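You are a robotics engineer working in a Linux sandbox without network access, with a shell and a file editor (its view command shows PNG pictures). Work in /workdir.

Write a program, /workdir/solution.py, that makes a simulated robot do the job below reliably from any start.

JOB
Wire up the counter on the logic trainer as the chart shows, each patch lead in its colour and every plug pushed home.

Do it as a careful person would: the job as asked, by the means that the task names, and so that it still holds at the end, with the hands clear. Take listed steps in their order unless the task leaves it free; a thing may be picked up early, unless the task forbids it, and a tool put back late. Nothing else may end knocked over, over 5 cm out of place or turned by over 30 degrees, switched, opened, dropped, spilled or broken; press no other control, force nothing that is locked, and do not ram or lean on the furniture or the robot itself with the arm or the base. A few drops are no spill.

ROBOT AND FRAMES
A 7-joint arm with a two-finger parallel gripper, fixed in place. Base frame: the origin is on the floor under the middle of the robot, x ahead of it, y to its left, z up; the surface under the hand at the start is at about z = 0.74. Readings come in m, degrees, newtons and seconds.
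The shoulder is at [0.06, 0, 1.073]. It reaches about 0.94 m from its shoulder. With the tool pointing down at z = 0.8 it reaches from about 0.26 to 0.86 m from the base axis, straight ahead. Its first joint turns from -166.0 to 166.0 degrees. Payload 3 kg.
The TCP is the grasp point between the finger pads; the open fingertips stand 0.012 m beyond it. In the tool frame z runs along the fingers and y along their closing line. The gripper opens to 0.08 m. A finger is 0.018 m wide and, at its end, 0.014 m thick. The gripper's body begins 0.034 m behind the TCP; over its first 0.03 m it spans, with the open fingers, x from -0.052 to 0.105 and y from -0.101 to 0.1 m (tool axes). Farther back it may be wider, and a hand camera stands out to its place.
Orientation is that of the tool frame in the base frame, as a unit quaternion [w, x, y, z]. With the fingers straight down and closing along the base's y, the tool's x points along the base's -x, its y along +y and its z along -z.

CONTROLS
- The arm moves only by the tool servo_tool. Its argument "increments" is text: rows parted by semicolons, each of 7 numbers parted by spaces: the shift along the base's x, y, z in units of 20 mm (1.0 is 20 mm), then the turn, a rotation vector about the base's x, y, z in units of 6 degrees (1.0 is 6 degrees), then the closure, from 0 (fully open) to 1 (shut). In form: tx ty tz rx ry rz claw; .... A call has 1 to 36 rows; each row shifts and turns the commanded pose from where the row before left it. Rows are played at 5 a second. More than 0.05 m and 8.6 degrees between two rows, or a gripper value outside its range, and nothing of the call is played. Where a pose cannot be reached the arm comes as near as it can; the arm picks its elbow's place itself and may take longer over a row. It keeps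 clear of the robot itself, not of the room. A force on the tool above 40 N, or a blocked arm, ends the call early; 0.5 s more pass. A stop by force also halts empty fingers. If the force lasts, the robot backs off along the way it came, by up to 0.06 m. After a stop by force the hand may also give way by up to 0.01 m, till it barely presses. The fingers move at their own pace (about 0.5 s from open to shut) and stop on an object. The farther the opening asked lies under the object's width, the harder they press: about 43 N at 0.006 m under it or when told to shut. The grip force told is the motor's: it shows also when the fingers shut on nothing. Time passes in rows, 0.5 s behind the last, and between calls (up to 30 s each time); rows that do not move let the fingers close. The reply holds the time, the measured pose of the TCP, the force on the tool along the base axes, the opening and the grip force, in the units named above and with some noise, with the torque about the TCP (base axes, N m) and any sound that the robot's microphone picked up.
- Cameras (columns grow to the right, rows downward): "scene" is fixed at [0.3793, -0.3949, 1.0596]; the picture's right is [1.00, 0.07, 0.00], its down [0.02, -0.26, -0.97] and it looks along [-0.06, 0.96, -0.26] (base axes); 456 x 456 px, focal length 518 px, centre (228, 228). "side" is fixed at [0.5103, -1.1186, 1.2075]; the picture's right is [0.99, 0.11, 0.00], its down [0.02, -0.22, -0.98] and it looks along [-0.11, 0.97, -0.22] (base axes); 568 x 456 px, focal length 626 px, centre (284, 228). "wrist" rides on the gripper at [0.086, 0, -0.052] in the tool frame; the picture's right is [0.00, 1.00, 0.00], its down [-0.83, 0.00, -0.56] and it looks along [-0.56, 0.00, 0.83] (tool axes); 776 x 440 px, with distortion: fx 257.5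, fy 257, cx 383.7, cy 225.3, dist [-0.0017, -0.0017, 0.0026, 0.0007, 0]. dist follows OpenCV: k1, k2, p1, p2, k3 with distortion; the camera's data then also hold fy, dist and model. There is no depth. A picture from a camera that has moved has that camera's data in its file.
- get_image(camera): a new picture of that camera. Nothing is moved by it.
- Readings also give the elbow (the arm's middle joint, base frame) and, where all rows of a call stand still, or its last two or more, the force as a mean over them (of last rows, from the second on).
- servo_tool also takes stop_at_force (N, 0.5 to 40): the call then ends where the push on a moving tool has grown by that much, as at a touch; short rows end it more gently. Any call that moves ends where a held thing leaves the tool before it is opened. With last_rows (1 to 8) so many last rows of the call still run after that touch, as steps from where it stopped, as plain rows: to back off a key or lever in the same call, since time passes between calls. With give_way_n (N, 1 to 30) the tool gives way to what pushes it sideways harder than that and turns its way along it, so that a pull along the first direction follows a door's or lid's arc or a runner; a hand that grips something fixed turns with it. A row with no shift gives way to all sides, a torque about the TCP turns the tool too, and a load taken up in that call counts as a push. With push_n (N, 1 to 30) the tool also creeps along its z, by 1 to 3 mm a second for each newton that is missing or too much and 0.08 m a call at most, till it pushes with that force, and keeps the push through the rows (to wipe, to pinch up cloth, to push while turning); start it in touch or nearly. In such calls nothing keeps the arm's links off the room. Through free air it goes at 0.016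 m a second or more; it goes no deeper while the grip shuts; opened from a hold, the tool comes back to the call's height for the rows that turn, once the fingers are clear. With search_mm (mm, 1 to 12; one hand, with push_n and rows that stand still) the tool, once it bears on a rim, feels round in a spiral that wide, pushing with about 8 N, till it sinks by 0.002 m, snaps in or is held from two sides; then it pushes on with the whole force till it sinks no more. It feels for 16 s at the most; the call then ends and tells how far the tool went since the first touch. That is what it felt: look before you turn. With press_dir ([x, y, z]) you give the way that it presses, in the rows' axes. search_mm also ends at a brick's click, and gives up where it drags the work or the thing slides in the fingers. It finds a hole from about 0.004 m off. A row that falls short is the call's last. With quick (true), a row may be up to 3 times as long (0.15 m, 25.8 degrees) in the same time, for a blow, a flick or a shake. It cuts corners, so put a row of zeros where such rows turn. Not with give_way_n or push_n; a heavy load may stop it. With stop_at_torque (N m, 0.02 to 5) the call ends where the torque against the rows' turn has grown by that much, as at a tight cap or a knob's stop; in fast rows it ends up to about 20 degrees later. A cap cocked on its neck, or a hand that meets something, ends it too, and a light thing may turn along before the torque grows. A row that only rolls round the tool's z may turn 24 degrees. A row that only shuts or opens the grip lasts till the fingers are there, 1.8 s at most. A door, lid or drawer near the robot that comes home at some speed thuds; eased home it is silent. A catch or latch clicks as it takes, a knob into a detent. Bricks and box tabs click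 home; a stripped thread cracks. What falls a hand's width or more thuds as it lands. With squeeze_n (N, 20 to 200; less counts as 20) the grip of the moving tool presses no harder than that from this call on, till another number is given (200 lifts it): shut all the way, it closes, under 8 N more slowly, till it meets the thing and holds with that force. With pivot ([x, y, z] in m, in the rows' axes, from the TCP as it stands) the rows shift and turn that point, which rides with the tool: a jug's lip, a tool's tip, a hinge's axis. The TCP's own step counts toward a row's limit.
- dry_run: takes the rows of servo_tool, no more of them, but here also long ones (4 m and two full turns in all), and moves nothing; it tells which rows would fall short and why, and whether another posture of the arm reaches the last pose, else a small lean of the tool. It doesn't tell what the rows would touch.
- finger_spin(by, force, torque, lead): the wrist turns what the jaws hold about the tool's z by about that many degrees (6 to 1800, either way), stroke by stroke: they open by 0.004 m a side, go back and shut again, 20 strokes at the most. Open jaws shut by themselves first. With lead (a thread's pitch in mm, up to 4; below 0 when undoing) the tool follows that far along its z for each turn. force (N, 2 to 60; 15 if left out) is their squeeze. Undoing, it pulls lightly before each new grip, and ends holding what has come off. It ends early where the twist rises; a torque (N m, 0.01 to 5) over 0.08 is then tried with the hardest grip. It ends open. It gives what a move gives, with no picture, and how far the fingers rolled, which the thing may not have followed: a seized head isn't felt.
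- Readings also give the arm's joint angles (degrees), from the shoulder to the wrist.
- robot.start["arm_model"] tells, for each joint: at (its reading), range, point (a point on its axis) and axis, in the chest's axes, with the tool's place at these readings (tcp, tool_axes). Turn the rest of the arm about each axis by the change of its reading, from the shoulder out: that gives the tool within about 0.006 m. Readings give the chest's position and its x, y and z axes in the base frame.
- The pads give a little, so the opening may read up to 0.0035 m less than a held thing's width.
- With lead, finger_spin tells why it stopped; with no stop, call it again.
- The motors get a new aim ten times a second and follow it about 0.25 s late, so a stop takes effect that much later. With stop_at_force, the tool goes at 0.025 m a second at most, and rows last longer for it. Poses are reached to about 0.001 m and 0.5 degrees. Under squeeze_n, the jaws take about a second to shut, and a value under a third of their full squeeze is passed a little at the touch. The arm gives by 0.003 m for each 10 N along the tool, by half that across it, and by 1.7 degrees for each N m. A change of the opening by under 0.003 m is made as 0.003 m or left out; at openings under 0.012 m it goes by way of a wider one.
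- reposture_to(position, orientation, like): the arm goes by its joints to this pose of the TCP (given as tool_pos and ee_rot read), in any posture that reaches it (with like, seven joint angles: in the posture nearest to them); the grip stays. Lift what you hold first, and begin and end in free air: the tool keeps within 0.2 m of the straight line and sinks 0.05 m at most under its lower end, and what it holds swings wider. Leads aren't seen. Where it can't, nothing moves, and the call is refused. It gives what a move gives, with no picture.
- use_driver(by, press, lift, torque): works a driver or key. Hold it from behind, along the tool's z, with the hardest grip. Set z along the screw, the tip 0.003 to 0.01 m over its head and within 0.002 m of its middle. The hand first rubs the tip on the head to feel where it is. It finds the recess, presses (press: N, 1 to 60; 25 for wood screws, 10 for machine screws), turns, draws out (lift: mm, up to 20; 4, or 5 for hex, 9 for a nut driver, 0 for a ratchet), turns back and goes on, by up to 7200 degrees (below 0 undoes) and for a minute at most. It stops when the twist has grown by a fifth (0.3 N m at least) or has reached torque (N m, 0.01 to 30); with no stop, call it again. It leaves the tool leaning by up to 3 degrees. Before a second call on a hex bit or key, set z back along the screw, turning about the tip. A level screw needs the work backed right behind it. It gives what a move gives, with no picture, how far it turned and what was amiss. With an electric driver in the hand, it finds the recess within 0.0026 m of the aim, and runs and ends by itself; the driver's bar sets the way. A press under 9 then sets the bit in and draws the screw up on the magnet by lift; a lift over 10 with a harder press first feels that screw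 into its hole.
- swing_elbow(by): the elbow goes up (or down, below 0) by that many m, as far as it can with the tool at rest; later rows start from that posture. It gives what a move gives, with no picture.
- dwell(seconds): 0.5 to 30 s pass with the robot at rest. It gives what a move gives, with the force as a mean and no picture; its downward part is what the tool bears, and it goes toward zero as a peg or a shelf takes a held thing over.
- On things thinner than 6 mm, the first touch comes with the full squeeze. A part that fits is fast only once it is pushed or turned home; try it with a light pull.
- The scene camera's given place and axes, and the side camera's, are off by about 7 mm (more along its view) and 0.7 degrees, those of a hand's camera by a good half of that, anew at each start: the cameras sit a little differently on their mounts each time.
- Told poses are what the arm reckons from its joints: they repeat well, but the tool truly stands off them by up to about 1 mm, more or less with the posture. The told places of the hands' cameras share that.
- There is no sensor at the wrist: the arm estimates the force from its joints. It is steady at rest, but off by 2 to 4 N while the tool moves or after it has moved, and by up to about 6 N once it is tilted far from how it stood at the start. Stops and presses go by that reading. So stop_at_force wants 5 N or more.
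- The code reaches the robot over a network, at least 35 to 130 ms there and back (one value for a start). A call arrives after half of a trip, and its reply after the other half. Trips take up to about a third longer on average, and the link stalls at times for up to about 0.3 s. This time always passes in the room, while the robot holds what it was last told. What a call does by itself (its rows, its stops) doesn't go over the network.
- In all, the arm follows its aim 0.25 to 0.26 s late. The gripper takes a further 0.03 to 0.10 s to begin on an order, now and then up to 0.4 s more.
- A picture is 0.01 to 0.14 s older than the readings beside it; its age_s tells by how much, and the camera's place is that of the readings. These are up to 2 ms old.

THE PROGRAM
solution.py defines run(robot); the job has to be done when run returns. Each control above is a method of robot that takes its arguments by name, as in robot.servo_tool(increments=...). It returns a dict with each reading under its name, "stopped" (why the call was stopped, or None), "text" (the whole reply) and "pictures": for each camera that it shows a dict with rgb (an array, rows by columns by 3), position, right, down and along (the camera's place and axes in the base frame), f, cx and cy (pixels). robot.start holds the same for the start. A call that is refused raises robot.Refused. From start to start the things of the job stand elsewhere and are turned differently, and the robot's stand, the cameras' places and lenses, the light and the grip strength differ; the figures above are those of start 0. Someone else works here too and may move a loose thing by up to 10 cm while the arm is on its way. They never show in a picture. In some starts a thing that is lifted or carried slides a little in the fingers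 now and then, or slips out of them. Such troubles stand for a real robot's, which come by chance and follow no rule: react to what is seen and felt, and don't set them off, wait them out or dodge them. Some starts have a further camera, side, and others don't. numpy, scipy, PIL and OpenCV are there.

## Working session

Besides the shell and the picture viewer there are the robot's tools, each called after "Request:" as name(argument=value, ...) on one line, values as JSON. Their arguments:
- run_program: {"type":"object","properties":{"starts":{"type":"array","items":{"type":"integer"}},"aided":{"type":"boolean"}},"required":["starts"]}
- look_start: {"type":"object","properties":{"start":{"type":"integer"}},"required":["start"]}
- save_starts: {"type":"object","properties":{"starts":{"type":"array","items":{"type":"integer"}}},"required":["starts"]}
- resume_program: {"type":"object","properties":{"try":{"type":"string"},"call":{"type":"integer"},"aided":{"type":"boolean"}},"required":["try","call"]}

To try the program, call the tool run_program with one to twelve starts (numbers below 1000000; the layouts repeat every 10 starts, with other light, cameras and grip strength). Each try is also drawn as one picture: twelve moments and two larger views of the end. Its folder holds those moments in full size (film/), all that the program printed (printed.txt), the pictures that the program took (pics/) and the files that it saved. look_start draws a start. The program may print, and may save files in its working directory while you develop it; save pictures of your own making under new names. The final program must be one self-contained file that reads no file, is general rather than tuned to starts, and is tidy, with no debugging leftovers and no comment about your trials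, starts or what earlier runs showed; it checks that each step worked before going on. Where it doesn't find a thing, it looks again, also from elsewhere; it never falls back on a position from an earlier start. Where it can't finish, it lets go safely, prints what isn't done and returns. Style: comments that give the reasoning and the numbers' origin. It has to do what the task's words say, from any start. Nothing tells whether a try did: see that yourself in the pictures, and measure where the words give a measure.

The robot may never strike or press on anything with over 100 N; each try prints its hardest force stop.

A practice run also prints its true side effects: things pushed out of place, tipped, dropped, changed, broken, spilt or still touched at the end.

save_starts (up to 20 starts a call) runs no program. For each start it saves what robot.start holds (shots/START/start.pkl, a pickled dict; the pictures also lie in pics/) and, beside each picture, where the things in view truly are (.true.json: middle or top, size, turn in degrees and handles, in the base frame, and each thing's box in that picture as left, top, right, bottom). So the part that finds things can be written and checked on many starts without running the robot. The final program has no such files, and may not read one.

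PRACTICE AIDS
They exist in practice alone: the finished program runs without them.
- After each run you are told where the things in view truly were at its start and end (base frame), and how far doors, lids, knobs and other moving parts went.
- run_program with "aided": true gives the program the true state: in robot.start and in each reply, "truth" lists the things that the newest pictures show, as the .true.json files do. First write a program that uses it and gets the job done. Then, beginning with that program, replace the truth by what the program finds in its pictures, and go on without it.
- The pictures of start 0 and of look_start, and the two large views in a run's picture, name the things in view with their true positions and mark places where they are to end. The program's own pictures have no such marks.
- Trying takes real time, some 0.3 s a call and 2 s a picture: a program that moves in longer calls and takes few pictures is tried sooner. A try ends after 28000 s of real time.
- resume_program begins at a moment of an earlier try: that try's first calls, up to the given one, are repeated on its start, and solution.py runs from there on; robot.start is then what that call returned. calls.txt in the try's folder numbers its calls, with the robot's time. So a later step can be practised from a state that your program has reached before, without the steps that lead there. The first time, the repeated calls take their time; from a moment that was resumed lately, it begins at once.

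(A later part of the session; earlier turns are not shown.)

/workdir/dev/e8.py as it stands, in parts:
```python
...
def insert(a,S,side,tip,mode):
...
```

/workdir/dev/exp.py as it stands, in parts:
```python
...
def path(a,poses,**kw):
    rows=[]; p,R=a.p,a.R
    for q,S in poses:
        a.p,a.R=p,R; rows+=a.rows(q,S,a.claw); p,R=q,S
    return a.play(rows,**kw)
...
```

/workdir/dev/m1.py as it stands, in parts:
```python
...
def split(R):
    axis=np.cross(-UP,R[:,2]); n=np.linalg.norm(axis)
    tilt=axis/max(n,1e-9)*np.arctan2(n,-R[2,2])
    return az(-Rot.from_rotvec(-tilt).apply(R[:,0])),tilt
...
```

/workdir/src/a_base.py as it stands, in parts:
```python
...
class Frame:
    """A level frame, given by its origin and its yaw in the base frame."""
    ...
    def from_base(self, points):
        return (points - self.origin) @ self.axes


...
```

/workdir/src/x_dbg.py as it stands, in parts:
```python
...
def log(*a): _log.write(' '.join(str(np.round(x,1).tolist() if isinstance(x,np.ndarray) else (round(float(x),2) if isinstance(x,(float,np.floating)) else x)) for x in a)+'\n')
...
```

Request:
run_program(starts=[0,2,9,15], aided=true)

```text
start 0: the program ran to its end; ended at 329 s after 272 calls; force stops 2, the hardest at 43 N; side effects: none; picture: runs/010_start0/film.png
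truly, at the start (base frame, m): white patch lead middle [0.444, 0.257, 0.742]; white patch plug middle [0.381, 0.189, 0.746], turned -32.0 degrees; white patch plug middle [0.411, 0.17, 0.746], turned -32.0 degrees; black patch lead middle [0.271, 0.685, 0.742]; black patch plug middle [0.204, 0.625, 0.746], turned -28.0 degrees; black patch plug middle [0.236, 0.608, 0.746], turned -28.0 degrees; red patch lead middle [0.179, 0.688, 0.742]; red patch plug middle [0.089, 0.666, 0.746], turned -65.0 degrees; red patch plug middle [0.104, 0.633, 0.746], turned -65.0 degrees; yellow patch lead middle [0.562, 0.406, 0.742]; yellow patch plug middle [0.486, 0.353, 0.746], turned -45.0 degrees; yellow patch plug middle [0.512, 0.328, 0.746], turned -45.0 degrees; green patch lead middle [0.083, 0.481, 0.742]; green patch plug middle [0.16, 0.429, 0.746], turned 67.0 degrees; green patch plug middle [0.174, 0.462, 0.746], turned 67.0 degrees; blue patch lead middle [0.331, 0.258, 0.742]
truly, at the end (base frame, m): white patch lead middle [0.256, 0.645, 0.753]; white patch plug middle [0.18, 0.539, 0.746], turned -23.0 degrees; white patch plug middle [0.318, 0.608, 0.78], turned -37.0 degrees; black patch lead middle [0.273, 0.683, 0.742]; black patch plug middle [0.225, 0.613, 0.746], turned -13.0 degrees; black patch plug middle [0.241, 0.604, 0.746], turned -22.0 degrees; red patch lead middle [0.367, 0.403, 0.789]; red patch plug middle [0.285, 0.393, 0.755], turned -66.0 degrees; red patch plug middle [0.36, 0.338, 0.751], turned -48.0 degrees; yellow patch lead middle [0.389, 0.427, 0.79]; yellow patch plug middle [0.388, 0.47, 0.78], turned -13.0 degrees; yellow patch plug middle [0.383, 0.366, 0.785], turned 38.0 degrees; green patch lead middle [0.383, 0.455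, 0.804]; green patch plug middle [0.34, 0.495, 0.783], turned -141.0 degrees; green patch plug middle [0.362, 0.387, 0.785], turned 42.0 degrees; blue patch lead middle [0.332, 0.257, 0.742]

start 2: the program ran to its end; ended at 405 s after 323 calls; force stops 1, the hardest at 50 N; side effects: none; picture: runs/010_start2/film.png
truly, at the start (base frame, m): white patch lead middle [0.595, 0.304, 0.742]; white patch plug middle [0.528, 0.239, 0.746], turned -35.0 degrees; white patch plug middle [0.558, 0.219, 0.746], turned -35.0 degrees; black patch lead middle [0.258, 0.619, 0.743]; black patch plug middle [0.166, 0.605, 0.746], turned -70.0 degrees; black patch plug middle [0.178, 0.571, 0.746], turned -70.0 degrees; red patch lead middle [0.163, 0.761, 0.742]; red patch plug middle [0.091, 0.702, 0.746], turned -39.0 degrees; red patch plug middle [0.119, 0.679, 0.746], turned -39.0 degrees; yellow patch lead middle [0.623, 0.454, 0.742]; yellow patch plug middle [0.571, 0.413, 0.746], turned -48.0 degrees; yellow patch plug middle [0.596, 0.387, 0.746], turned -48.0 degrees; green patch lead middle [0.157, 0.456, 0.742]; green patch plug middle [0.223, 0.39, 0.746], turned 56.0 degrees; green patch plug middle [0.243, 0.42, 0.746], turned 56.0 degrees; blue patch lead middle [0.414, 0.306, 0.742]
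truly, at the end (base frame, m): white patch lead middle [0.318, 0.678, 0.756]; white patch plug middle [0.208, 0.625, 0.749], turned -70.0 degrees; white patch plug middle [0.349, 0.604, 0.78], turned -57.0 degrees; black patch lead middle [0.245, 0.62, 0.755]; black patch plug middle [0.158, 0.582, 0.746], turned -55.0 degrees; black patch plug middle [0.224, 0.558, 0.78], turned 36.0 degrees; red patch lead middle [0.379, 0.442, 0.807]; red patch plug middle [0.294, 0.405, 0.755], turned -48.0 degrees; red patch plug middle [0.405, 0.367, 0.785], turned 33.0 degrees; yellow patch lead middle [0.429, 0.432, 0.807]; yellow patch plug middle [0.462, 0.454, 0.78], turned -62.0 degrees; yellow patch plug middle [0.385, 0.388, 0.785], turned 40.0 degrees; green patch lead middle [0.38, 0.478, 0.799]; green patch plug middle [0.336, 0.486, 0.786], turned -33.0 degrees; green patch plug middle [0.364, 0.409, 0.785], turned 29.0 degrees; blue patch lead middle [0.414, 0.305, 0.742]

start 9: the program ran to its end; ended at 363 s after 303 calls; force stops 1, the hardest at 40 N; side effects: none; picture: runs/010_start9/film.png
truly, at the start (base frame, m): white patch lead middle [0.623, 0.265, 0.742]; white patch plug middle [0.53, 0.259, 0.746], turned -75.0 degrees; white patch plug middle [0.54, 0.224, 0.746], turned -75.0 degrees; black patch lead middle [0.271, 0.713, 0.742]; black patch plug middle [0.203, 0.649, 0.746], turned -36.0 degrees; black patch plug middle [0.232, 0.628, 0.746], turned -36.0 degrees; red patch lead middle [0.15, 0.656, 0.742]; red patch plug middle [0.059, 0.634, 0.746], turned -65.0 degrees; red patch plug middle [0.075, 0.601, 0.746], turned -65.0 degrees; yellow patch lead middle [0.573, 0.425, 0.742]; yellow patch plug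 middle [0.506, 0.371, 0.746], turned -31.0 degrees; yellow patch plug middle [0.537, 0.353, 0.746], turned -31.0 degrees; green patch lead middle [0.136, 0.491, 0.742]; green patch plug middle [0.213, 0.44, 0.746], turned 68.0 degrees; green patch plug middle [0.227, 0.473, 0.746], turned 68.0 degrees; blue patch lead middle [0.358, 0.301, 0.742]
truly, at the end (base frame, m): white patch lead middle [0.369, 0.519, 0.778]; white patch plug middle [0.4, 0.58, 0.784], turned -83.0 degrees; white patch plug middle [0.314, 0.504, 0.78], turned 159.0 degrees; black patch lead middle [0.283, 0.692, 0.744]; black patch plug middle [0.211, 0.641, 0.746], turned -41.0 degrees; black patch plug middle [0.217, 0.627, 0.746], turned -59.0 degrees; red patch lead middle [0.433, 0.487, 0.805]; red patch plug middle [0.402, 0.553, 0.785], turned -64.0 degrees; red patch plug middle [0.41, 0.387, 0.785], turned 25.0 degrees; yellow patch lead middle [0.398, 0.473, 0.822]; yellow patch plug middle [0.458, 0.459, 0.782], turned 40.0 degrees; yellow patch plug middle [0.392, 0.409, 0.785], turned 28.0 degrees; green patch lead middle [0.399, 0.485, 0.805]; green patch plug middle [0.351, 0.511, 0.791], turned -63.0 degrees; green patch plug middle [0.373, 0.431, 0.785], turned 48.0 degrees; blue patch lead middle [0.358, 0.301, 0.742]

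start 15: the program ran to its end; ended at 348 s after 304 calls; force stops 1, the hardest at 43 N; side effects: none; picture: runs/010_start15/film.png
truly, at the start (base frame, m): white patch lead middle [0.397, 0.318, 0.742]; white patch plug middle [0.304, 0.319, 0.746], turned -80.0 degrees; white patch plug middle [0.31, 0.284, 0.746], turned -80.0 degrees; black patch lead middle [0.175, 0.787, 0.749]; black patch plug middle [0.097, 0.771, 0.746], turned -34.0 degrees; black patch plug middle [0.127, 0.75, 0.746], turned -34.0 degrees; red patch lead middle [0.098, 0.724, 0.743]; red patch plug middle [0.019, 0.675, 0.746], turned -46.0 degrees; red patch plug middle [0.044, 0.648, 0.746], turned -46.0 degrees; yellow patch lead middle [0.493, 0.492, 0.742]; yellow patch plug middle [0.4, 0.498, 0.746], turned -83.0 degrees; yellow patch plug middle [0.404, 0.463, 0.746], turned -83.0 degrees; green patch lead middle [0.061, 0.611, 0.742]; green patch plug middle [0.071, 0.519, 0.746], turned 17.0 degrees; green patch plug middle [0.105, 0.53, 0.746], turned 17.0 degrees; blue patch lead middle [0.28, 0.319, 0.742]
truly, at the end (base frame, m): white patch lead middle [0.145, 0.835, 0.743]; white patch plug middle [0.124, 0.742, 0.749], turned 7.0 degrees; white patch plug middle [0.193, 0.75, 0.747], turned 11.0 degrees; black patch lead middle [0.263, 0.46, 0.806]; black patch plug middle [0.309, 0.368, 0.752], turned 105.0 degrees; black patch plug middle [0.162, 0.475, 0.786], turned 67.0 degrees; red patch lead middle [0.099, 0.717, 0.744]; red patch plug middle [0.097, 0.627, 0.746], turned -3.0 degrees; red patch plug middle [0.031, 0.653, 0.746], turned -49.0 degrees; yellow patch lead middle [0.339, 0.522, 0.799]; yellow patch plug middle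 [0.268, 0.527, 0.786], turned -65.0 degrees; yellow patch plug middle [0.362, 0.445, 0.785], turned 72.0 degrees; green patch lead middle [0.311, 0.508, 0.793]; green patch plug middle [0.264, 0.494, 0.792], turned 5.0 degrees; green patch plug middle [0.333, 0.449, 0.785], turned 89.0 degrees; blue patch lead middle [0.28, 0.319, 0.742]
```

```bash
cd /workdir; grep -h '^##' runs/010_start0/log.txt | cut -c1-170; tail -3 runs/010_start0/log.txt | cut -c1-150
```

```text
## frame [359.0, 468.2, 773.7] -45.31 mount [18.7, -7.8, -4.4, -4.8, -7.1, 3.2]
## ===== green 4
## take [-125.7, -135.9, -27.7] 22.31 0.0
## picked c [12.6, -0.5, 6.7] beta 89.78 gam 0.16 | [([-110.6, -171.8, -27.7], 19, 2), ([-125.7, -135.9, 42.3], 22, 0)]
## G [-0.7, -0.1, 6.9] 89.78
## start c [13.1, 0.4, 7.3] beta 89.7 gam 0.37 | [([-71.3, -120.7, -27.7], 120, 0), ([-60.0, -110.8, -3.7], 89, 21)]
## pivoted c [-0.6, -0.1, 21.0] beta 1.85 gam 0.09 | [([-67.2, -95.2, -19.7], 87, 31), ([-60.2, -86.7, 17.3], 89, 88)]
## tip x by wall -0.95 G [-0.7, -0.1, 6.9]
## hang c [-0.9, 0.5, 20.5] beta 1.94 gam 0.18 | [([-5.4, -136.6, 30.3], -61, 86), ([20.6, -106.1, 239.3], -1, 88)]
## lay c [-0.4, 0.1, 20.7] beta 1.94 gam 0.17 | [([-6.8, -142.3, -10.7], -58, 69), ([19.9, -105.4, 148.3], -1, 88)]
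## hover c [-0.8, -0.1, 20.7] beta 2.26 gam 0.04 | [([-2.6, -139.4, -24.7], -77, 18), ([60.6, -55.7, 32.3], -1, 88)]
## tip est [-1.0, 0.0, 44.9] true [0.2, -0.1, 45.7] off [0.5, -0.7, 7.3]
## in c [-1.4, 0.5, 20.7] beta 1.96 gam -0.08 | [([5.2, -150.0, -24.7], -83, 16), ([61.3, -55.0, 25.3], -1, 88)]
## searched c [-1.1, -0.4, 20.1] beta 1.38 gam -0.27 | [([5.2, -150.0, -24.7], -83, 16), ([60.6, -54.2, 17.3], -1, 89)]
## pushed snap c [-0.8, -0.7, 20.4] beta 0.38 gam -0.28 | [([5.2, -150.0, -24.7], -83, 17), ([60.6, -54.2, 11.3], 0, 90)]
## up c [-0.3, -4.8, 159.9] beta 0.41 gam -0.79 | [([5.2, -150.0, -24.7], -83, 17), ([60.6, -54.2, 11.3], 0, 90)]
## ===== green Q4
## take [5.2, -150.0, -24.7] -82.69 17.0
## picked c [13.8, 0.3, 6.8] beta 71.99 gam 18.83 | [([5.3, -152.8, 45.3], -103, 17), ([60.6, -54.2, 11.3], 0, 90)]
## G [-0.8, 0.0, 3.6] 72.95
## start c [13.8, -0.5, 6.8] beta 71.21 gam 21.39 | [([104.7, -110.6, -2.7], 67, 21), ([59.9, -55.0, 11.3], 0, 90)]
## pivoted c [3.3, -0.4, 13.4] beta 3.8 gam 2.28 | [([104.6, -83.7, 22.3], 56, 86), ([59.9, -55.0, 11.3], 0, 90)]
## tip x by wall 0.18 G [-0.8, 0.0, 3.6]
## hover c [3.1, 0.4, 13.5] beta 3.48 gam 2.19 | [([-13.8, -24.2, 36.3], -123, 86), ([59.9, -55.0, 11.3], 0, 90)]
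## tip est [0.2, 0.0, 41.6] true [4.7, 1.4, 38.4] off [-0.8, -4.7, 11.3]
## in c [3.6, 0.3, 13.8] beta 3.73 gam 2.18 | [([-14.5, -23.5, 23.3], -123, 86), ([60.6, -54.2, 11.3], 0, 90)]
## open c [3.6, -0.1, 4.5] beta 11.99 gam 5.84 | [([-14.5, -26.4, 22.3], -116, 76), ([60.6, -54.2, 11.3], 0, 90)]
## regrip c [4.0, 0.2, 4.9] beta 11.81 gam 6.17 | [([-14.5, -26.4, 22.3], -118, 76), ([60.6, -54.2, 11.3], 0, 90)]
## pushed2  c [4.6, 0.6, 3.0] beta 7.31 gam 4.19 | [([-15.2, -24.2, 20.3], -120, 81), ([60.6, -54.2, 11.3], 0, 90)]
## up c [-1.1, 1.5, 136.6] beta 2.71 gam 1.96 | [([-15.2, -22.8, 21.3], -122, 86), ([60.6, -54.2, 11.3], 0, 90)]
## ===== blue 8
## none
## ===== yellow 2
## take [207.3, 10.2, -27.7] -89.69 0.0
## picked c [11.5, 1.2, 7.4] beta 90.09 gam -0.08 | [([168.4, 9.3, -27.7], -94, 2), ([206.6, 9.5, 42.3], -90, 0)]
## G [-1.9, -0.1, 7.1] 90.09
## start c [12.4, -0.2, 6.9] beta 90.04 gam 0.32 | [([172.0, -2.7, -27.7], -167, 0), ([166.4, -15.5, -3.7], 179, 21)]
## pivoted c [-1.8, 0.5, 20.5] beta 0.72 gam 0.36 | [([157.9, 2.8, -18.7], 162, 35), ([141.0, -14.2, 19.3], 173, 89)]
## tip x by wall -2.9 G [-1.9, -0.1, 7.1]
## hang c [-2.6, -0.2, 20.1] beta 2.09 gam 0.22 | [([61.9, -42.9, 29.3], -94, 71), ([46.7, -105.2, 239.3], -8, 88)]
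## lay c [-2.4, -0.0, 20.4] beta 2.09 gam 0.23 | [([61.9, -42.9, 29.3], -94, 71), ([47.4, -104.5, 149.3], -8, 88)]
## hover c [-2.3, 0.4, 20.4] beta 0.88 gam 0.18 | [([168.1, -57.9, -17.7], -19, 34), ([90.3, -55.5, 33.3], -8, 89)]
## tip est [-2.9, 0.0, 45.1] true [-1.9, 0.5, 45.4] off [0.7, -0.6, 8.3]
## in c [-2.0, -0.1, 20.9] beta 3.5 gam 0.2 | [([167.4, -55.8, -17.7], -12, 33), ([91.0, -54.8, 19.3], -8, 87)]
## pushed snap c [-2.6, 0.3, 20.8] beta 2.58 gam 0.54 | [([167.4, -55.8, -17.7], -12, 33), ([89.6, -54.8, 11.3], -9, 88)]
## up c [-2.2, -2.0, 162.0] beta 1.46 gam 0.08 | [([167.4, -55.8, -17.7], -12, 33), ([89.6, -54.8, 11.3], -9, 89)]
## ===== yellow Q2
## take [167.4, -55.8, -17.7] -11.69 33.0
## picked c [13.2, -0.5, 10.5] beta 56.33 gam 9.84 | [([170.9, -56.5, 51.3], -24, 33), ([89.6, -54.8, 11.3], -9, 89)]
## G [-0.7, -0.5, 2.1] 56.81
## start c [13.7, 0.7, 11.2] beta 56.4 gam 9.07 | [([160.8, -9.9, -0.7], 169, 33), ([89.6, -54.8, 11.3], 0, 90)]
## pivoted c [4.7, 0.2, 14.9] beta 9.25 gam 2.37 | [([138.1, -10.0, 18.3], 166, 81), ([89.6, -54.8, 11.3], 0, 90)]
## tip x by wall 0.95 G [-0.7, -0.5, 2.1]
## hover c [3.6, -0.2, 14.9] beta 7.72 gam 2.04 | [([-13.3, 9.0, 33.3], -104, 82), ([89.6, -54.8, 11.3], -8, 89)]
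## tip est [0.9, 0.0, 40.1] true [7.0, 0.7, 39.7] off [-0.1, -6.4, 8.5]
## in c [4.0, 0.2, 14.3] beta 7.65 gam 1.57 | [([-14.7, 9.0, 22.3], -104, 82), ([89.6, -54.8, 11.3], -8, 89)]
## open c [0.3, -1.8, 12.2] beta 59.62 gam -8.73 | [([-11.9, 11.8, 14.3], -80, 30), ([89.6, -54.8, 11.3], -8, 89)]
## regrip c [-6.1, -2.3, 18.2] beta 88.96 gam -13.32 | [([-11.2, 18.2, 8.3], -77, 1), ([89.6, -54.8, 11.3], -8, 89)]
## pushed2  c [-6.0, -1.5, 18.0] beta 90.1 gam -14.44 | [([-11.9, 18.9, 6.3], -76, 0), ([89.6, -54.8, 11.3], -8, 89)]
## up c [-6.1, -6.0, 151.1] beta 79.31 gam -32.88 | [([-5.6, 19.6, 14.3], -57, 9), ([89.6, -54.8, 11.3], -8, 89)]
## ===== red 1
## take [-296.4, -65.4, -27.7] -109.69 0.0
## picked c [12.8, 0.4, 7.5] beta 90.11 gam -0.04 | [([-334.0, -52.1, -27.7], -112, 0), ([-297.1, -66.1, 42.3], -110, 0)]
## G [-0.7, -0.2, 7.4] 90.11
## start c [11.3, 0.1, 7.5] beta 90.24 gam -0.23 | [([-334.0, -56.4, -27.7], -116, 0), ([-168.0, -25.1, -2.7], 0, 21)]
## pivoted c [-2.0, -0.1, 20.7] beta 0.83 gam 0.09 | [([-336.7, -69.1, -25.7], -154, 13), ([-143.2, -24.2, 18.3], 6, 89)]
## tip x by wall -0.87 G [-0.7, -0.2, 7.4]
## hang c [-1.5, 0.0, 20.1] beta 0.63 gam -0.08 | [([32.5, -84.1, 13.3], 142, 83), ([77.1, -104.4, 239.3], 6, 89)]
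## lay c [-1.3, -0.3, 20.3] beta 1.02 gam 0.25 | [([10.6, -99.1, -13.7], 171, 53), ([78.5, -104.4, 149.3], 6, 89)]
## hover c [-1.4, 0.2, 20.7] beta 1.01 gam -0.37 | [([7.1, -106.9, -18.7], -111, 35), ([118.6, -55.4, 32.3], 6, 89)]
## tip est [-0.9, 0.0, 45.4] true [-1.0, 0.0, 45.7] off [0.0, -0.3, 7.3]
## in c [-1.4, 0.6, 21.0] beta 0.3 gam 0.12 | [([7.1, -106.9, -18.7], -106, 35), ([118.6, -55.4, 21.3], 0, 90)]
## open c [-26.2, 36.8, 52.4] beta -61.4 gam 49.85 | [([2.2, -106.2, -18.7], -112, 35), ([92.6, -91.6, -24.7], -127, 18)]
## regrip c [-26.1, 36.5, 51.6] beta -61.29 gam 49.67 | [([2.2, -106.2, -18.7], -112, 35), ([92.6, -91.6, -24.7], -127, 18)]
## pushed2  c [-25.8, 36.6, 37.4] beta -61.42 gam 49.77 | [([2.2, -106.2, -18.7], -112, 35), ([92.6, -91.6, -24.7], -127, 18)]
## up c [-26.0, 35.5, 177.9] beta -61.26 gam 49.7 | [([2.2, -106.2, -18.7], -112, 35), ([92.6, -91.6, -24.7], -127, 18)]
## ===== red Q1
## take [92.6, -91.6, -24.7] -126.69 18.0
## too near
## ===== black OUT
## take [-181.6, 10.9, -27.7] -68.69 0.0
## picked c [15.3, -1.0, 87.2] beta 90.29 gam -1.67 | [([-196.4, 7.3, -27.7], -59, 0), ([-179.5, 11.6, -27.7], -67, 0)]
## G [2.6, 0.5, 17.9] 90.09
## ===== white SLOW
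## take [248.6, -172.7, -27.7] -74.69 0.0
## picked c [11.2, 0.6, 7.4] beta 90.34 gam -0.26 | [([209.8, -182.1, -27.7], -78, 0), ([247.2, -172.8, 42.3], -75, 0)]
## G [-1.2, 0.1, 7.4] 90.34
## start c [12.8, 0.2, 7.1] beta 89.92 gam -0.31 | [([222.8, -103.6, -27.7], -109, 0), ([167.2, -14.8, -2.7], -180, 21)]
## pivoted c [-0.9, -0.0, 21.1] beta 1.23 gam 0.36 | [([203.5, -67.6, -24.7], 147, 18), ([141.0, -15.6, 18.3], 175, 89)]
## tip x by wall -1.83 G [-1.2, 0.1, 7.4]
## hang c [-1.5, 0.8, 20.8] beta 0.76 gam -0.02 | [([-156.8, -6.6, 32.3], -90, 68), ([-173.7, -13.8, 238.3], -36, 89)]
## lay c [-1.7, 0.2, 20.9] beta 1.25 gam 0.05 | [([-204.0, -27.4, -12.7], -94, 57), ([-173.7, -15.2, 149.3], -36, 89)]
## hover c [-2.6, 0.4, 20.6] beta 1.11 gam -0.13 | [([-191.8, -56.3, -24.7], -101, 17), ([-111.8, 44.5, 33.3], -36, 89)]
## tip est [-1.8, 0.0, 45.4] true [-2.1, 0.3, 45.6] off [0.6, -0.7, 8.3]
## in c [-2.2, 0.1, 20.9] beta -0.5 gam 0.1 | [([-180.4, -78.9, -27.7], -77, 2), ([-112.5, 45.2, 21.3], 0, 90)]
## open c [-26.6, -12.8, 18.9] beta 90.18 gam 51.7 | [([-176.2, -77.4, -27.7], -68, 0), ([-128.2, 69.2, 6.3], -82, 0)]
## regrip c [-26.5, -12.8, 18.9] beta 90.18 gam 51.7 | [([-176.2, -77.4, -27.7], -68, 0), ([-128.2, 69.2, 6.3], -82, 0)]
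## pushed2  c [-26.6, -12.5, 6.2] beta 90.0 gam 51.79 | [([-176.2, -77.4, -27.7], -68, 0), ([-128.2, 69.2, 6.3], -82, 0)]
## up c [-26.5, -12.5, 145.2] beta 90.18 gam 51.7 | [([-176.2, -77.4, -27.7], -68, 0), ([-128.2, 69.2, 6.3], -82, 0)]
## ===== white CLK
## take [-128.2, 69.2, 6.3] -81.69 0.0
## too near
  271 serv 328.9 [-62.0, -80.9, 190.0] -90 20 F [-0.7, -0.3, -0.3] w 80.0 q [54, 10, 10, 121, 6, 69, 17] 875s  
## take [-128.2, 69.2, 6.3] -81.69 0.0
## too near
```

```bash
cd /workdir; for s in 0 2 9 15; do echo S$s; grep -h -B2 'limit at' runs/010_start$s/log.txt | cut -c1-130; done; for s in 2 9 15; do echo S$s; grep -hE '^## (=====|take|too|pushed|searched|in |hover)' runs/010_start$s/log.txt | sed -E 's/ c \[/ [/; s/gam [-0-9.]+//' | cut -c1-130; done
```

```text
S0
  158 serv 201.7 [-13.7, 12.0, 26.5] -90 0 F [-0.4, -0.5, 0.4] w 0.0 q [67, 30, -8, 122, 7, 28, 9] 564s  
## regrip c [-6.1, -2.3, 18.2] beta 88.96 gam -13.32 | [([-11.2, 18.2, 8.3], -77, 1), ([89.6, -54.8, 11.3], -8, 89)]
  160 serv 203.9 [-13.6, 12.8, 24.3] -90 1 F [0.1, -1.6, 5.2] w 0.0 q [67, 30, -8, 122, 7, 28, 10] 573s  {'stopped': 'stopped in r
--
  222 serv 271.5 [-186.5, 21.5, -9.9] -69 0 F [0.6, -1.9, 7.8] w 24.1 q [74, 43, 0, 104, 1, 33, 7] 721s  
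  223 serv 272.7 [-183.6, 23.4, -9.9] -68 1 F [7.8, -10.2, 28.2] w 23.5 q [73, 43, 0, 104, 1, 33, 6] 724s  
  224 serv 274.5 [-186.7, 25.7, -9.8] -68 0 F [-1.3, -2.0, 3.5] w 0.0 q [73, 44, 0, 103, 1, 33, 6] 728s {'squeeze_n': 20} {'stoppe
S2
  221 serv 263.8 [15.0, -97.4, 51.2] -101 0 F [0.8, 0.1, 0.2] w 23.8 q [71, 17, -10, 140, 7, 24, 26] 693s  
  223 serv 265.3 [13.9, -97.3, 11.1] -101 1 F [2.5, -13.5, 30.7] w 23.0 q [67, 23, -6, 139, 11, 17, 22] 696s  
  224 serv 266.2 [13.4, -96.0, 13.9] -101 2 F [0.4, -2.4, 1.3] w 23.8 q [66, 23, -5, 139, 12, 16, 21] 699s  {'stopped': 'stopped i
S9
  165 serv 205.0 [118.0, -55.4, 27.8] 0 0 F [1.0, 1.0, 2.5] w 11.8 q [38, 24, 9, 132, -10, 24, -75] 530s  
## regrip c [2.7, 0.5, 7.5] beta 4.74 gam 1.22 | [([32.4, -109.6, -19.7], -84, 33), ([120.7, -55.9, 20.3], -12, 85)]
  167 serv 207.3 [117.0, -55.5, 16.1] 0 0 F [-0.1, 0.5, 3.4] w 11.8 q [38, 26, 8, 132, -11, 22, -74] 542s  {'stopped': 'stopped in
S15
  273 serv 315.1 [176.2, -13.7, 16.9] 180 21 F [5.9, -5.1, 22.9] w 11.0 q [96, 38, -34, 120, 1, 35, 111] 932s  
## start c [11.5, 0.4, 5.4] beta 102.08 gam -1.43 | [([227.5, -70.4, -28.3], -123, 0), ([167.4, -13.1, 7.7], -179, 9)]
  275 serv 316.3 [175.1, -13.2, 18.1] 179 21 F [0.7, -0.1, 4.5] w 11.0 q [99, 39, -36, 120, 4, 35, 110] 942s  {'stopped': 'stopped
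S2
## ===== green 4
## take [-25.3, -146.4, -28.8] 16.11 0.0
## hover [-2.1, 0.1, 21.2] beta 3.88  | [([-33.2, -113.8, -19.8], -101, 35), ([59.4, -54.4, 32.2], -5, 86)]
## in [-2.4, 0.3, 20.4] beta 1.94  | [([-33.2, -113.8, -19.8], -97, 35), ([59.6, -55.8, 21.2], -6, 88)]
## pushed  [-1.6, -0.2, 21.2] beta 2.25  | [([-33.2, -113.8, -19.8], -94, 35), ([60.2, -55.0, 14.2], -7, 88)]
## pushed2 snap [0.3, 0.3, 6.2] beta 0.56  | [([-43.9, -114.0, -18.8], -106, 37), ([61.0, -55.7, 10.2], -11, 89)]
## ===== green Q4
## take [-43.9, -114.0, -18.8] -105.89 37.0
## hover [1.0, -0.4, 16.2] beta 4.94  | [([-13.6, -23.3, 33.2], -99, 85), ([61.0, -55.7, 10.2], 0, 90)]
## in [1.2, -0.4, 15.3] beta 4.83  | [([-13.6, -23.3, 21.2], -99, 85), ([61.0, -55.7, 10.2], 0, 90)]
## pushed2  [4.0, 0.0, 5.9] beta 2.61  | [([-14.4, -22.6, 12.2], -85, 88), ([61.0, -55.7, 10.2], 0, 90)]
## ===== blue 8
## ===== yellow 2
## take [226.4, 103.3, -28.8] -87.89 0.0
## hover [-0.7, 0.0, 21.0] beta -0.1  | [([28.9, -117.5, -21.8], -8, 28), ([90.0, -55.2, 33.2], 0, 90)]
## in [-0.7, 0.1, 20.7] beta 1.0  | [([29.5, -116.7, -24.8], 6, 21), ([90.0, -55.2, 20.2], -6, 89)]
## pushed snap [-0.1, -0.1, 21.0] beta 1.38  | [([28.7, -116.0, -25.8], 13, 18), ([90.0, -55.2, 10.2], 0, 90)]
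## ===== yellow Q2
## take [28.0, -115.4, -25.8] 18.11 18.0
## hover [10.0, 0.0, 10.0] beta 71.82  | [([-13.9, 3.0, 42.2], -94, 18), ([90.0, -55.2, 10.2], -7, 89)]
## in [10.1, 0.7, 8.8] beta 67.21  | [([-15.3, 2.8, 30.2], -95, 23), ([90.0, -55.2, 10.2], 0, 90)]
## pushed2  [-31.6, -114.1, 8.7] beta 90.33  | [([99.6, 43.6, 5.2], -104, 0), ([90.0, -55.2, 10.2], 0, 90)]
## ===== red 1
## take [-303.6, -75.5, -28.8] -78.89 0.0
## hover [-1.5, 0.5, 21.6] beta 1.15  | [([13.0, -106.8, -19.8], -110, 35), ([118.5, -55.5, 32.2], -8, 89)]
## in [-1.1, 0.5, 21.3] beta 1.94  | [([13.0, -106.8, -19.8], -105, 35), ([118.5, -55.5, 20.2], -9, 88)]
## pushed2 snap [2.8, -0.2, 3.8] beta 1.84  | [([13.0, -106.8, -19.8], -101, 35), ([119.9, -55.4, 10.2], -11, 88)]
## ===== red Q1
## take [13.0, -106.8, -19.8] -100.89 35.0
## ===== black OUT
## take [-182.9, -99.5, -28.8] -108.89 0.0
## hover [-2.6, 0.1, 20.5] beta 4.93  | [([-200.6, -100.4, -25.8], -96, 18), ([-113.7, -55.7, 33.2], 10, 85)]
## in [-2.3, 0.5, 20.7] beta 4.71  | [([-201.2, -101.1, -25.8], -93, 18), ([-113.0, -54.9, 27.2], 10, 85)]
## searched [-5.0, -0.4, 19.6] beta 16.85  | [([-202.5, -110.5, -25.8], -89, 18), ([-113.0, -62.7, 23.2], 12, 73)]
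## pushed  [-6.7, -0.3, 16.7] beta 30.89  | [([-201.7, -111.1, -25.8], -91, 18), ([-107.4, -62.2, 21.2], 10, 59)]
## pushed2  [-28.0, 12.9, 6.3] beta 71.8  | [([-204.1, -107.8, -28.8], -95, 0), ([-140.3, -67.3, 8.2], -8, 18)]
## ===== black CLEAR
## take [-143.4, -72.5, 6.2] -5.89 4.0
## too near
## ===== white SLOW
## take [330.9, -33.6, -28.8] -74.89 0.0
## hover [0.3, 0.5, 21.0] beta 5.89  | [([-203.5, -35.3, -25.8], -110, 17), ([-109.8, 44.1, 33.2], -24, 84)]
## in [0.1, 0.3, 20.5] beta 6.97  | [([-205.1, -41.8, -25.8], -110, 17), ([-112.0, 44.6, 24.2], -24, 83)]
## searched [8.0, -0.3, 16.3] beta 54.08  | [([-205.1, -41.8, -25.8], -110, 17), ([-113.3, 43.1, 16.2], -22, 35)]
## pushed2  [7.6, -0.3, 5.8] beta 68.37  | [([-205.1, -41.8, -25.8], -110, 17), ([-106.1, 42.3, 9.2], -43, 21)]
## ===== white CLK
## take [-98.5, 52.9, 5.2] -96.89 0.0
## too near
S9
## ===== green 4
## take [-65.1, -140.0, -27.7] 27.94 0.0
## hover [-1.3, 0.1, 20.3] beta 3.97  | [([-17.6, -147.3, -22.7], -91, 22), ([61.0, -55.3, 33.3], 11, 86)]
## in [-0.8, -0.0, 20.0] beta 2.13  | [([-15.6, -154.2, -23.7], -83, 20), ([60.3, -54.7, 21.3], 11, 88)]
## pushed snap [-1.6, -0.0, 19.4] beta 0.84  | [([-15.5, -155.6, -24.7], -80, 18), ([60.3, -54.7, 11.3], 10, 89)]
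## ===== green Q4
## take [-15.5, -155.6, -24.7] -79.06 18.0
## hover [2.9, 0.3, 13.7] beta 3.66  | [([-14.1, -23.5, 35.3], -123, 86), ([61.0, -55.3, 11.3], 0, 90)]
## in [3.1, 0.2, 13.5] beta 2.54  | [([-14.1, -23.5, 24.3], -122, 87), ([61.0, -55.3, 11.3], 0, 90)]
## pushed2  [5.0, -0.4, 2.9] beta 4.21  | [([-14.2, -22.1, 17.3], -104, 86), ([61.0, -55.3, 11.3], 0, 90)]
## ===== blue 8
## ===== yellow 2
## take [226.3, 20.0, -27.7] -71.06 0.0
## hover [-0.3, -0.3, 19.2] beta 0.88  | [([75.9, -29.9, 16.3], -31, 38), ([90.9, -55.6, 34.3], -11, 89)]
## in [0.0, -0.1, 19.5] beta 0.36  | [([75.9, -29.9, 16.3], -17, 38), ([90.1, -55.0, 21.3], 0, 90)]
## pushed snap [0.1, -0.1, 19.4] beta 0.71  | [([86.9, -26.1, 14.3], 5, 31), ([90.1, -55.0, 11.3], 0, 90)]
## ===== yellow Q2
## take [89.3, -29.5, 17.3] -42.06 41.0
## too near
## ===== red 1
## take [-260.9, -174.0, -27.7] -105.06 0.0
## hover [-0.8, 0.1, 21.0] beta 1.1  | [([32.4, -109.6, -19.7], -91, 33), ([119.9, -55.2, 33.3], -7, 89)]
## in [-1.9, -0.3, 21.0] beta 2.1  | [([32.4, -109.6, -19.7], -86, 33), ([119.2, -54.6, 20.3], -7, 88)]
## pushed2 snap [2.9, -0.2, 4.8] beta 0.61  | [([32.4, -109.6, -19.7], -84, 33), ([119.9, -55.2, 11.3], -11, 89)]
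## ===== red Q1
## take [32.4, -109.6, -18.7] -83.06 33.0
## hover [2.5, -0.3, 15.1] beta 2.86  | [([-13.4, 42.6, 34.3], -101, 87), ([118.5, -55.3, 11.3], 0, 90)]
## in [2.4, -0.5, 15.1] beta 2.77  | [([-13.5, 44.0, 21.3], -101, 87), ([118.5, -55.3, 11.3], 0, 90)]
## pushed snap [3.2, 0.4, 14.4] beta 1.04  | [([-14.3, 44.6, 11.3], -102, 89), ([118.5, -55.3, 11.3], 0, 90)]
## ===== black OUT
## take [-180.5, -36.5, -27.7] -76.06 0.0
## ===== white SLOW
## take [327.0, -60.8, -27.7] -115.06 0.0
## hover [-0.1, 0.1, 19.8] beta 2.23  | [([-186.7, -5.1, -15.7], -86, 39), ([-112.3, 44.7, 34.3], -41, 88)]
## in [-0.5, -0.6, 19.4] beta 0.75  | [([-186.7, -5.1, -15.7], -86, 39), ([-112.4, 46.1, 22.3], -41, 89)]
## pushed2  [-13.4, 0.4, 4.0] beta -34.83  | [([-173.3, -4.6, -27.7], 85, 0), ([-128.7, 54.6, 12.3], -144, 30)]
## ===== white CLK
## take [-171.2, -3.7, -27.7] 77.94 0.0
## hover [-0.3, 0.4, 17.5] beta 177.66  | [([-57.6, 44.4, 38.3], -123, -87), ([-55.6, -44.8, 6.3], 109, 0)]
## in [-0.7, -0.2, 17.2] beta 177.23  | [([-57.6, 44.4, 25.3], -123, -87), ([-40.8, -18.0, 7.3], 106, 5)]
## pushed  [0.6, 0.5, 16.5] beta 173.61  | [([-58.5, 46.5, 25.3], -123, -82), ([-41.5, -18.8, 7.3], 106, 5)]
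## pushed2  [-14.9, -13.5, 18.2] beta 91.53  | [([-43.8, 65.5, 6.3], -129, 0), ([-45.9, -8.5, 8.3], 105, 15)]
S15
## ===== green 4
## take [-44.1, -153.8, -28.3] -28.02 0.0
## hover [0.4, 0.3, 19.9] beta 2.01  | [([-39.8, -107.1, -19.3], -106, 35), ([61.3, -55.5, 33.7], 10, 88)]
## in [-0.0, 0.2, 19.6] beta 1.09  | [([-39.8, -107.1, -19.3], -106, 35), ([60.6, -54.8, 20.7], 11, 89)]
## pushed snap [-1.2, 0.5, 19.7] beta 0.86  | [([-39.8, -107.1, -19.3], -106, 35), ([59.2, -54.8, 10.7], 11, 89)]
## ===== green Q4
## take [-38.4, -107.1, -19.3] -97.02 35.0
## hover [1.9, 0.2, 14.9] beta 0.09  | [([-13.6, -22.9, 34.7], 0, 90), ([59.9, -55.5, 10.7], 0, 90)]
## in [1.1, 1.0, 14.9] beta -0.09  | [([-15.8, -20.8, 21.7], 0, 90), ([59.9, -55.5, 10.7], 0, 90)]
## pushed2  [5.3, 0.8, 5.9] beta 5.57  | [([-15.8, -23.7, 17.7], -80, 84), ([59.9, -55.5, 10.7], 0, 90)]
## ===== blue 8
## ===== yellow 2
## take [214.8, 10.2, -28.3] -128.02 0.0
## hover [-1.8, 0.6, 19.9] beta 2.83  | [([-3.1, -107.1, -19.3], -96, 33), ([90.3, -56.2, 32.7], -10, 87)]
## in [-1.4, 0.4, 19.6] beta 2.81  | [([-2.4, -107.8, -19.3], -92, 34), ([90.3, -54.8, 24.7], -11, 87)]
## searched [-2.1, 0.1, 19.5] beta 0.34  | [([-2.4, -107.8, -19.3], -89, 34), ([88.9, -54.8, 15.7], 0, 90)]
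## pushed snap [-2.0, -0.2, 19.5] beta 0.47  | [([-2.4, -107.8, -19.3], -87, 34), ([88.9, -54.8, 10.7], 0, 90)]
## ===== yellow Q2
## take [-2.4, -107.8, -19.3] -87.02 34.0
## hover [0.6, 0.8, 13.8] beta 2.01  | [([-14.3, 11.7, 35.7], -101, 88), ([88.9, -54.8, 10.7], -13, 89)]
## in [0.6, 0.2, 14.0] beta 1.92  | [([-15.0, 12.4, 22.7], -101, 88), ([88.9, -54.8, 10.7], -12, 89)]
## pushed2 snap [1.6, 0.3, 5.0] beta 1.29  | [([-15.0, 11.0, 11.7], -146, 88), ([88.9, -54.8, 10.7], 0, 90)]
## ===== red 1
## take [-195.4, -114.1, -28.3] -99.02 0.0
## ===== black OUT
## take [-184.7, 18.1, -28.3] -79.02 0.0
## hover [-0.7, 0.1, 22.6] beta 1.76  | [([-204.6, -85.1, -28.3], -86, 0), ([-111.2, -55.4, 33.7], -10, 88)]
## in [-1.5, 0.9, 22.0] beta 2.03  | [([-204.6, -85.1, -28.3], -86, 0), ([-112.6, -55.4, 21.7], -10, 88)]
## pushed snap [-1.1, 0.4, 21.7] beta 0.54  | [([-204.6, -85.1, -28.3], -86, 0), ([-113.3, -54.7, 10.7], 0, 90)]
## ===== black CLEAR
## take [-209.5, -87.2, -26.3] -75.02 14.0
## hover [7.8, 0.3, 14.3] beta 6.93  | [([-58.9, -27.2, 39.7], -124, 82), ([-113.3, -54.7, 10.7], 0, 90)]
## in [7.8, 0.3, 15.0] beta 6.74  | [([-57.5, -27.2, 24.7], -124, 82), ([-113.3, -54.7, 10.7], 0, 90)]
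## pushed2  [16.8, 0.6, -1.4] beta 10.0  | [([-60.3, -32.8, 24.7], -57, 78), ([-113.3, -54.7, 10.7], 0, 90)]
## ===== white SLOW
## take [274.8, -182.9, -28.3] -125.02 0.0
## hover [11.2, 1.2, 5.6] beta 104.83  | [([-162.1, 12.5, -25.3], -35, 17), ([-134.5, 57.0, 47.7], -31, -15)]
## in [11.1, 0.7, 5.8] beta 104.88  | [([-177.0, 8.9, -25.3], -40, 17), ([-135.2, 57.7, 33.7], -32, -15)]
## pushed2  [-32.2, -3.8, 35.9] beta 86.73  | [([-180.5, 9.6, -25.3], -38, -2), ([-137.3, 64.1, -27.3], -34, 3)]
## ===== white CLK
## take [-137.3, 64.1, -27.3] -34.02 3.0
## too near
```

```bash
cd /workdir; cat > dev/data.py <<'E'
import sys,glob,json,pickle,re; sys.path.insert(0,'/workdir/src')
from a_base import *
def load(png):
    c=json.load(open(png[:-4]+'.json')); c['rgb']=cv2.imread(png)[:,:,::-1].copy(); return c
def calib(run):
    L=[l for l in open(run+'/log.txt') if l.startswith('## frame')][0]
    v=[float(x) for x in re.findall(r'-?\d+\.?\d*',L)]
    return Frame(v[:3],v[3]),np.array(v[4:10])/10
def dataset(run):
    fr,m=calib(run); P=pickle.load(open(run+'/pics.pkl','rb'))
    fs=[f for f in sorted(glob.glob(run+'/pics/*.png')) if not f.split('/')[-1].startswith('000')]
    assert len(fs)==len(P),(len(fs),len(P))
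    for p,f in zip(P,fs): p['file']=f; p['mount']=m; p['fr']=fr if p['n']<11 else Frame(*p['frame'])
    return P
def view(p,V=View): return V(load(p['file']),p['fr'],p['mount'] if p['cam']=='wrist' else np.zeros(6))
def truths(p,col=None):
    out=[]
    for t in p['truth']:
        if col is None or t['name'].startswith(col):
            y,ti=np.radians(t['yaw']),np.radians(t.get('tilt',0))
            out.append((t['name'].split()[0],p['fr'].from_base(np.array(t['centre'])*1000),np.array([np.sin(y)*np.sin(ti),-np.cos(y)*np.sin(ti),-np.cos(ti)])@p['fr'].axes))
    return out
E
cat > dev/t3.py <<'E'
from data import *
rows=[]
for s in (0,2,9,15):
    P=dataset(f'/workdir/runs/010_start{s}'); t=[]
    for col in ('green','yellow','red','black','white'):
        ps=[p for p in P if p['tag']==(col,'hover')][:2 if col in('green','yellow') else 1]
        for p in ps: t.append(cv2.resize(load(p['file'])['rgb'][235:385,334:434],None,fx=2.5,fy=2.5,interpolation=cv2.INTER_CUBIC))
    t+=[t[0]*0]*(7-len(t)); rows.append(np.hstack(t))
cv2.imwrite('/workdir/view/a.png',np.vstack(rows)[:,:,::-1])
E
cd dev; python t3.py
```

```text
(no output)
```

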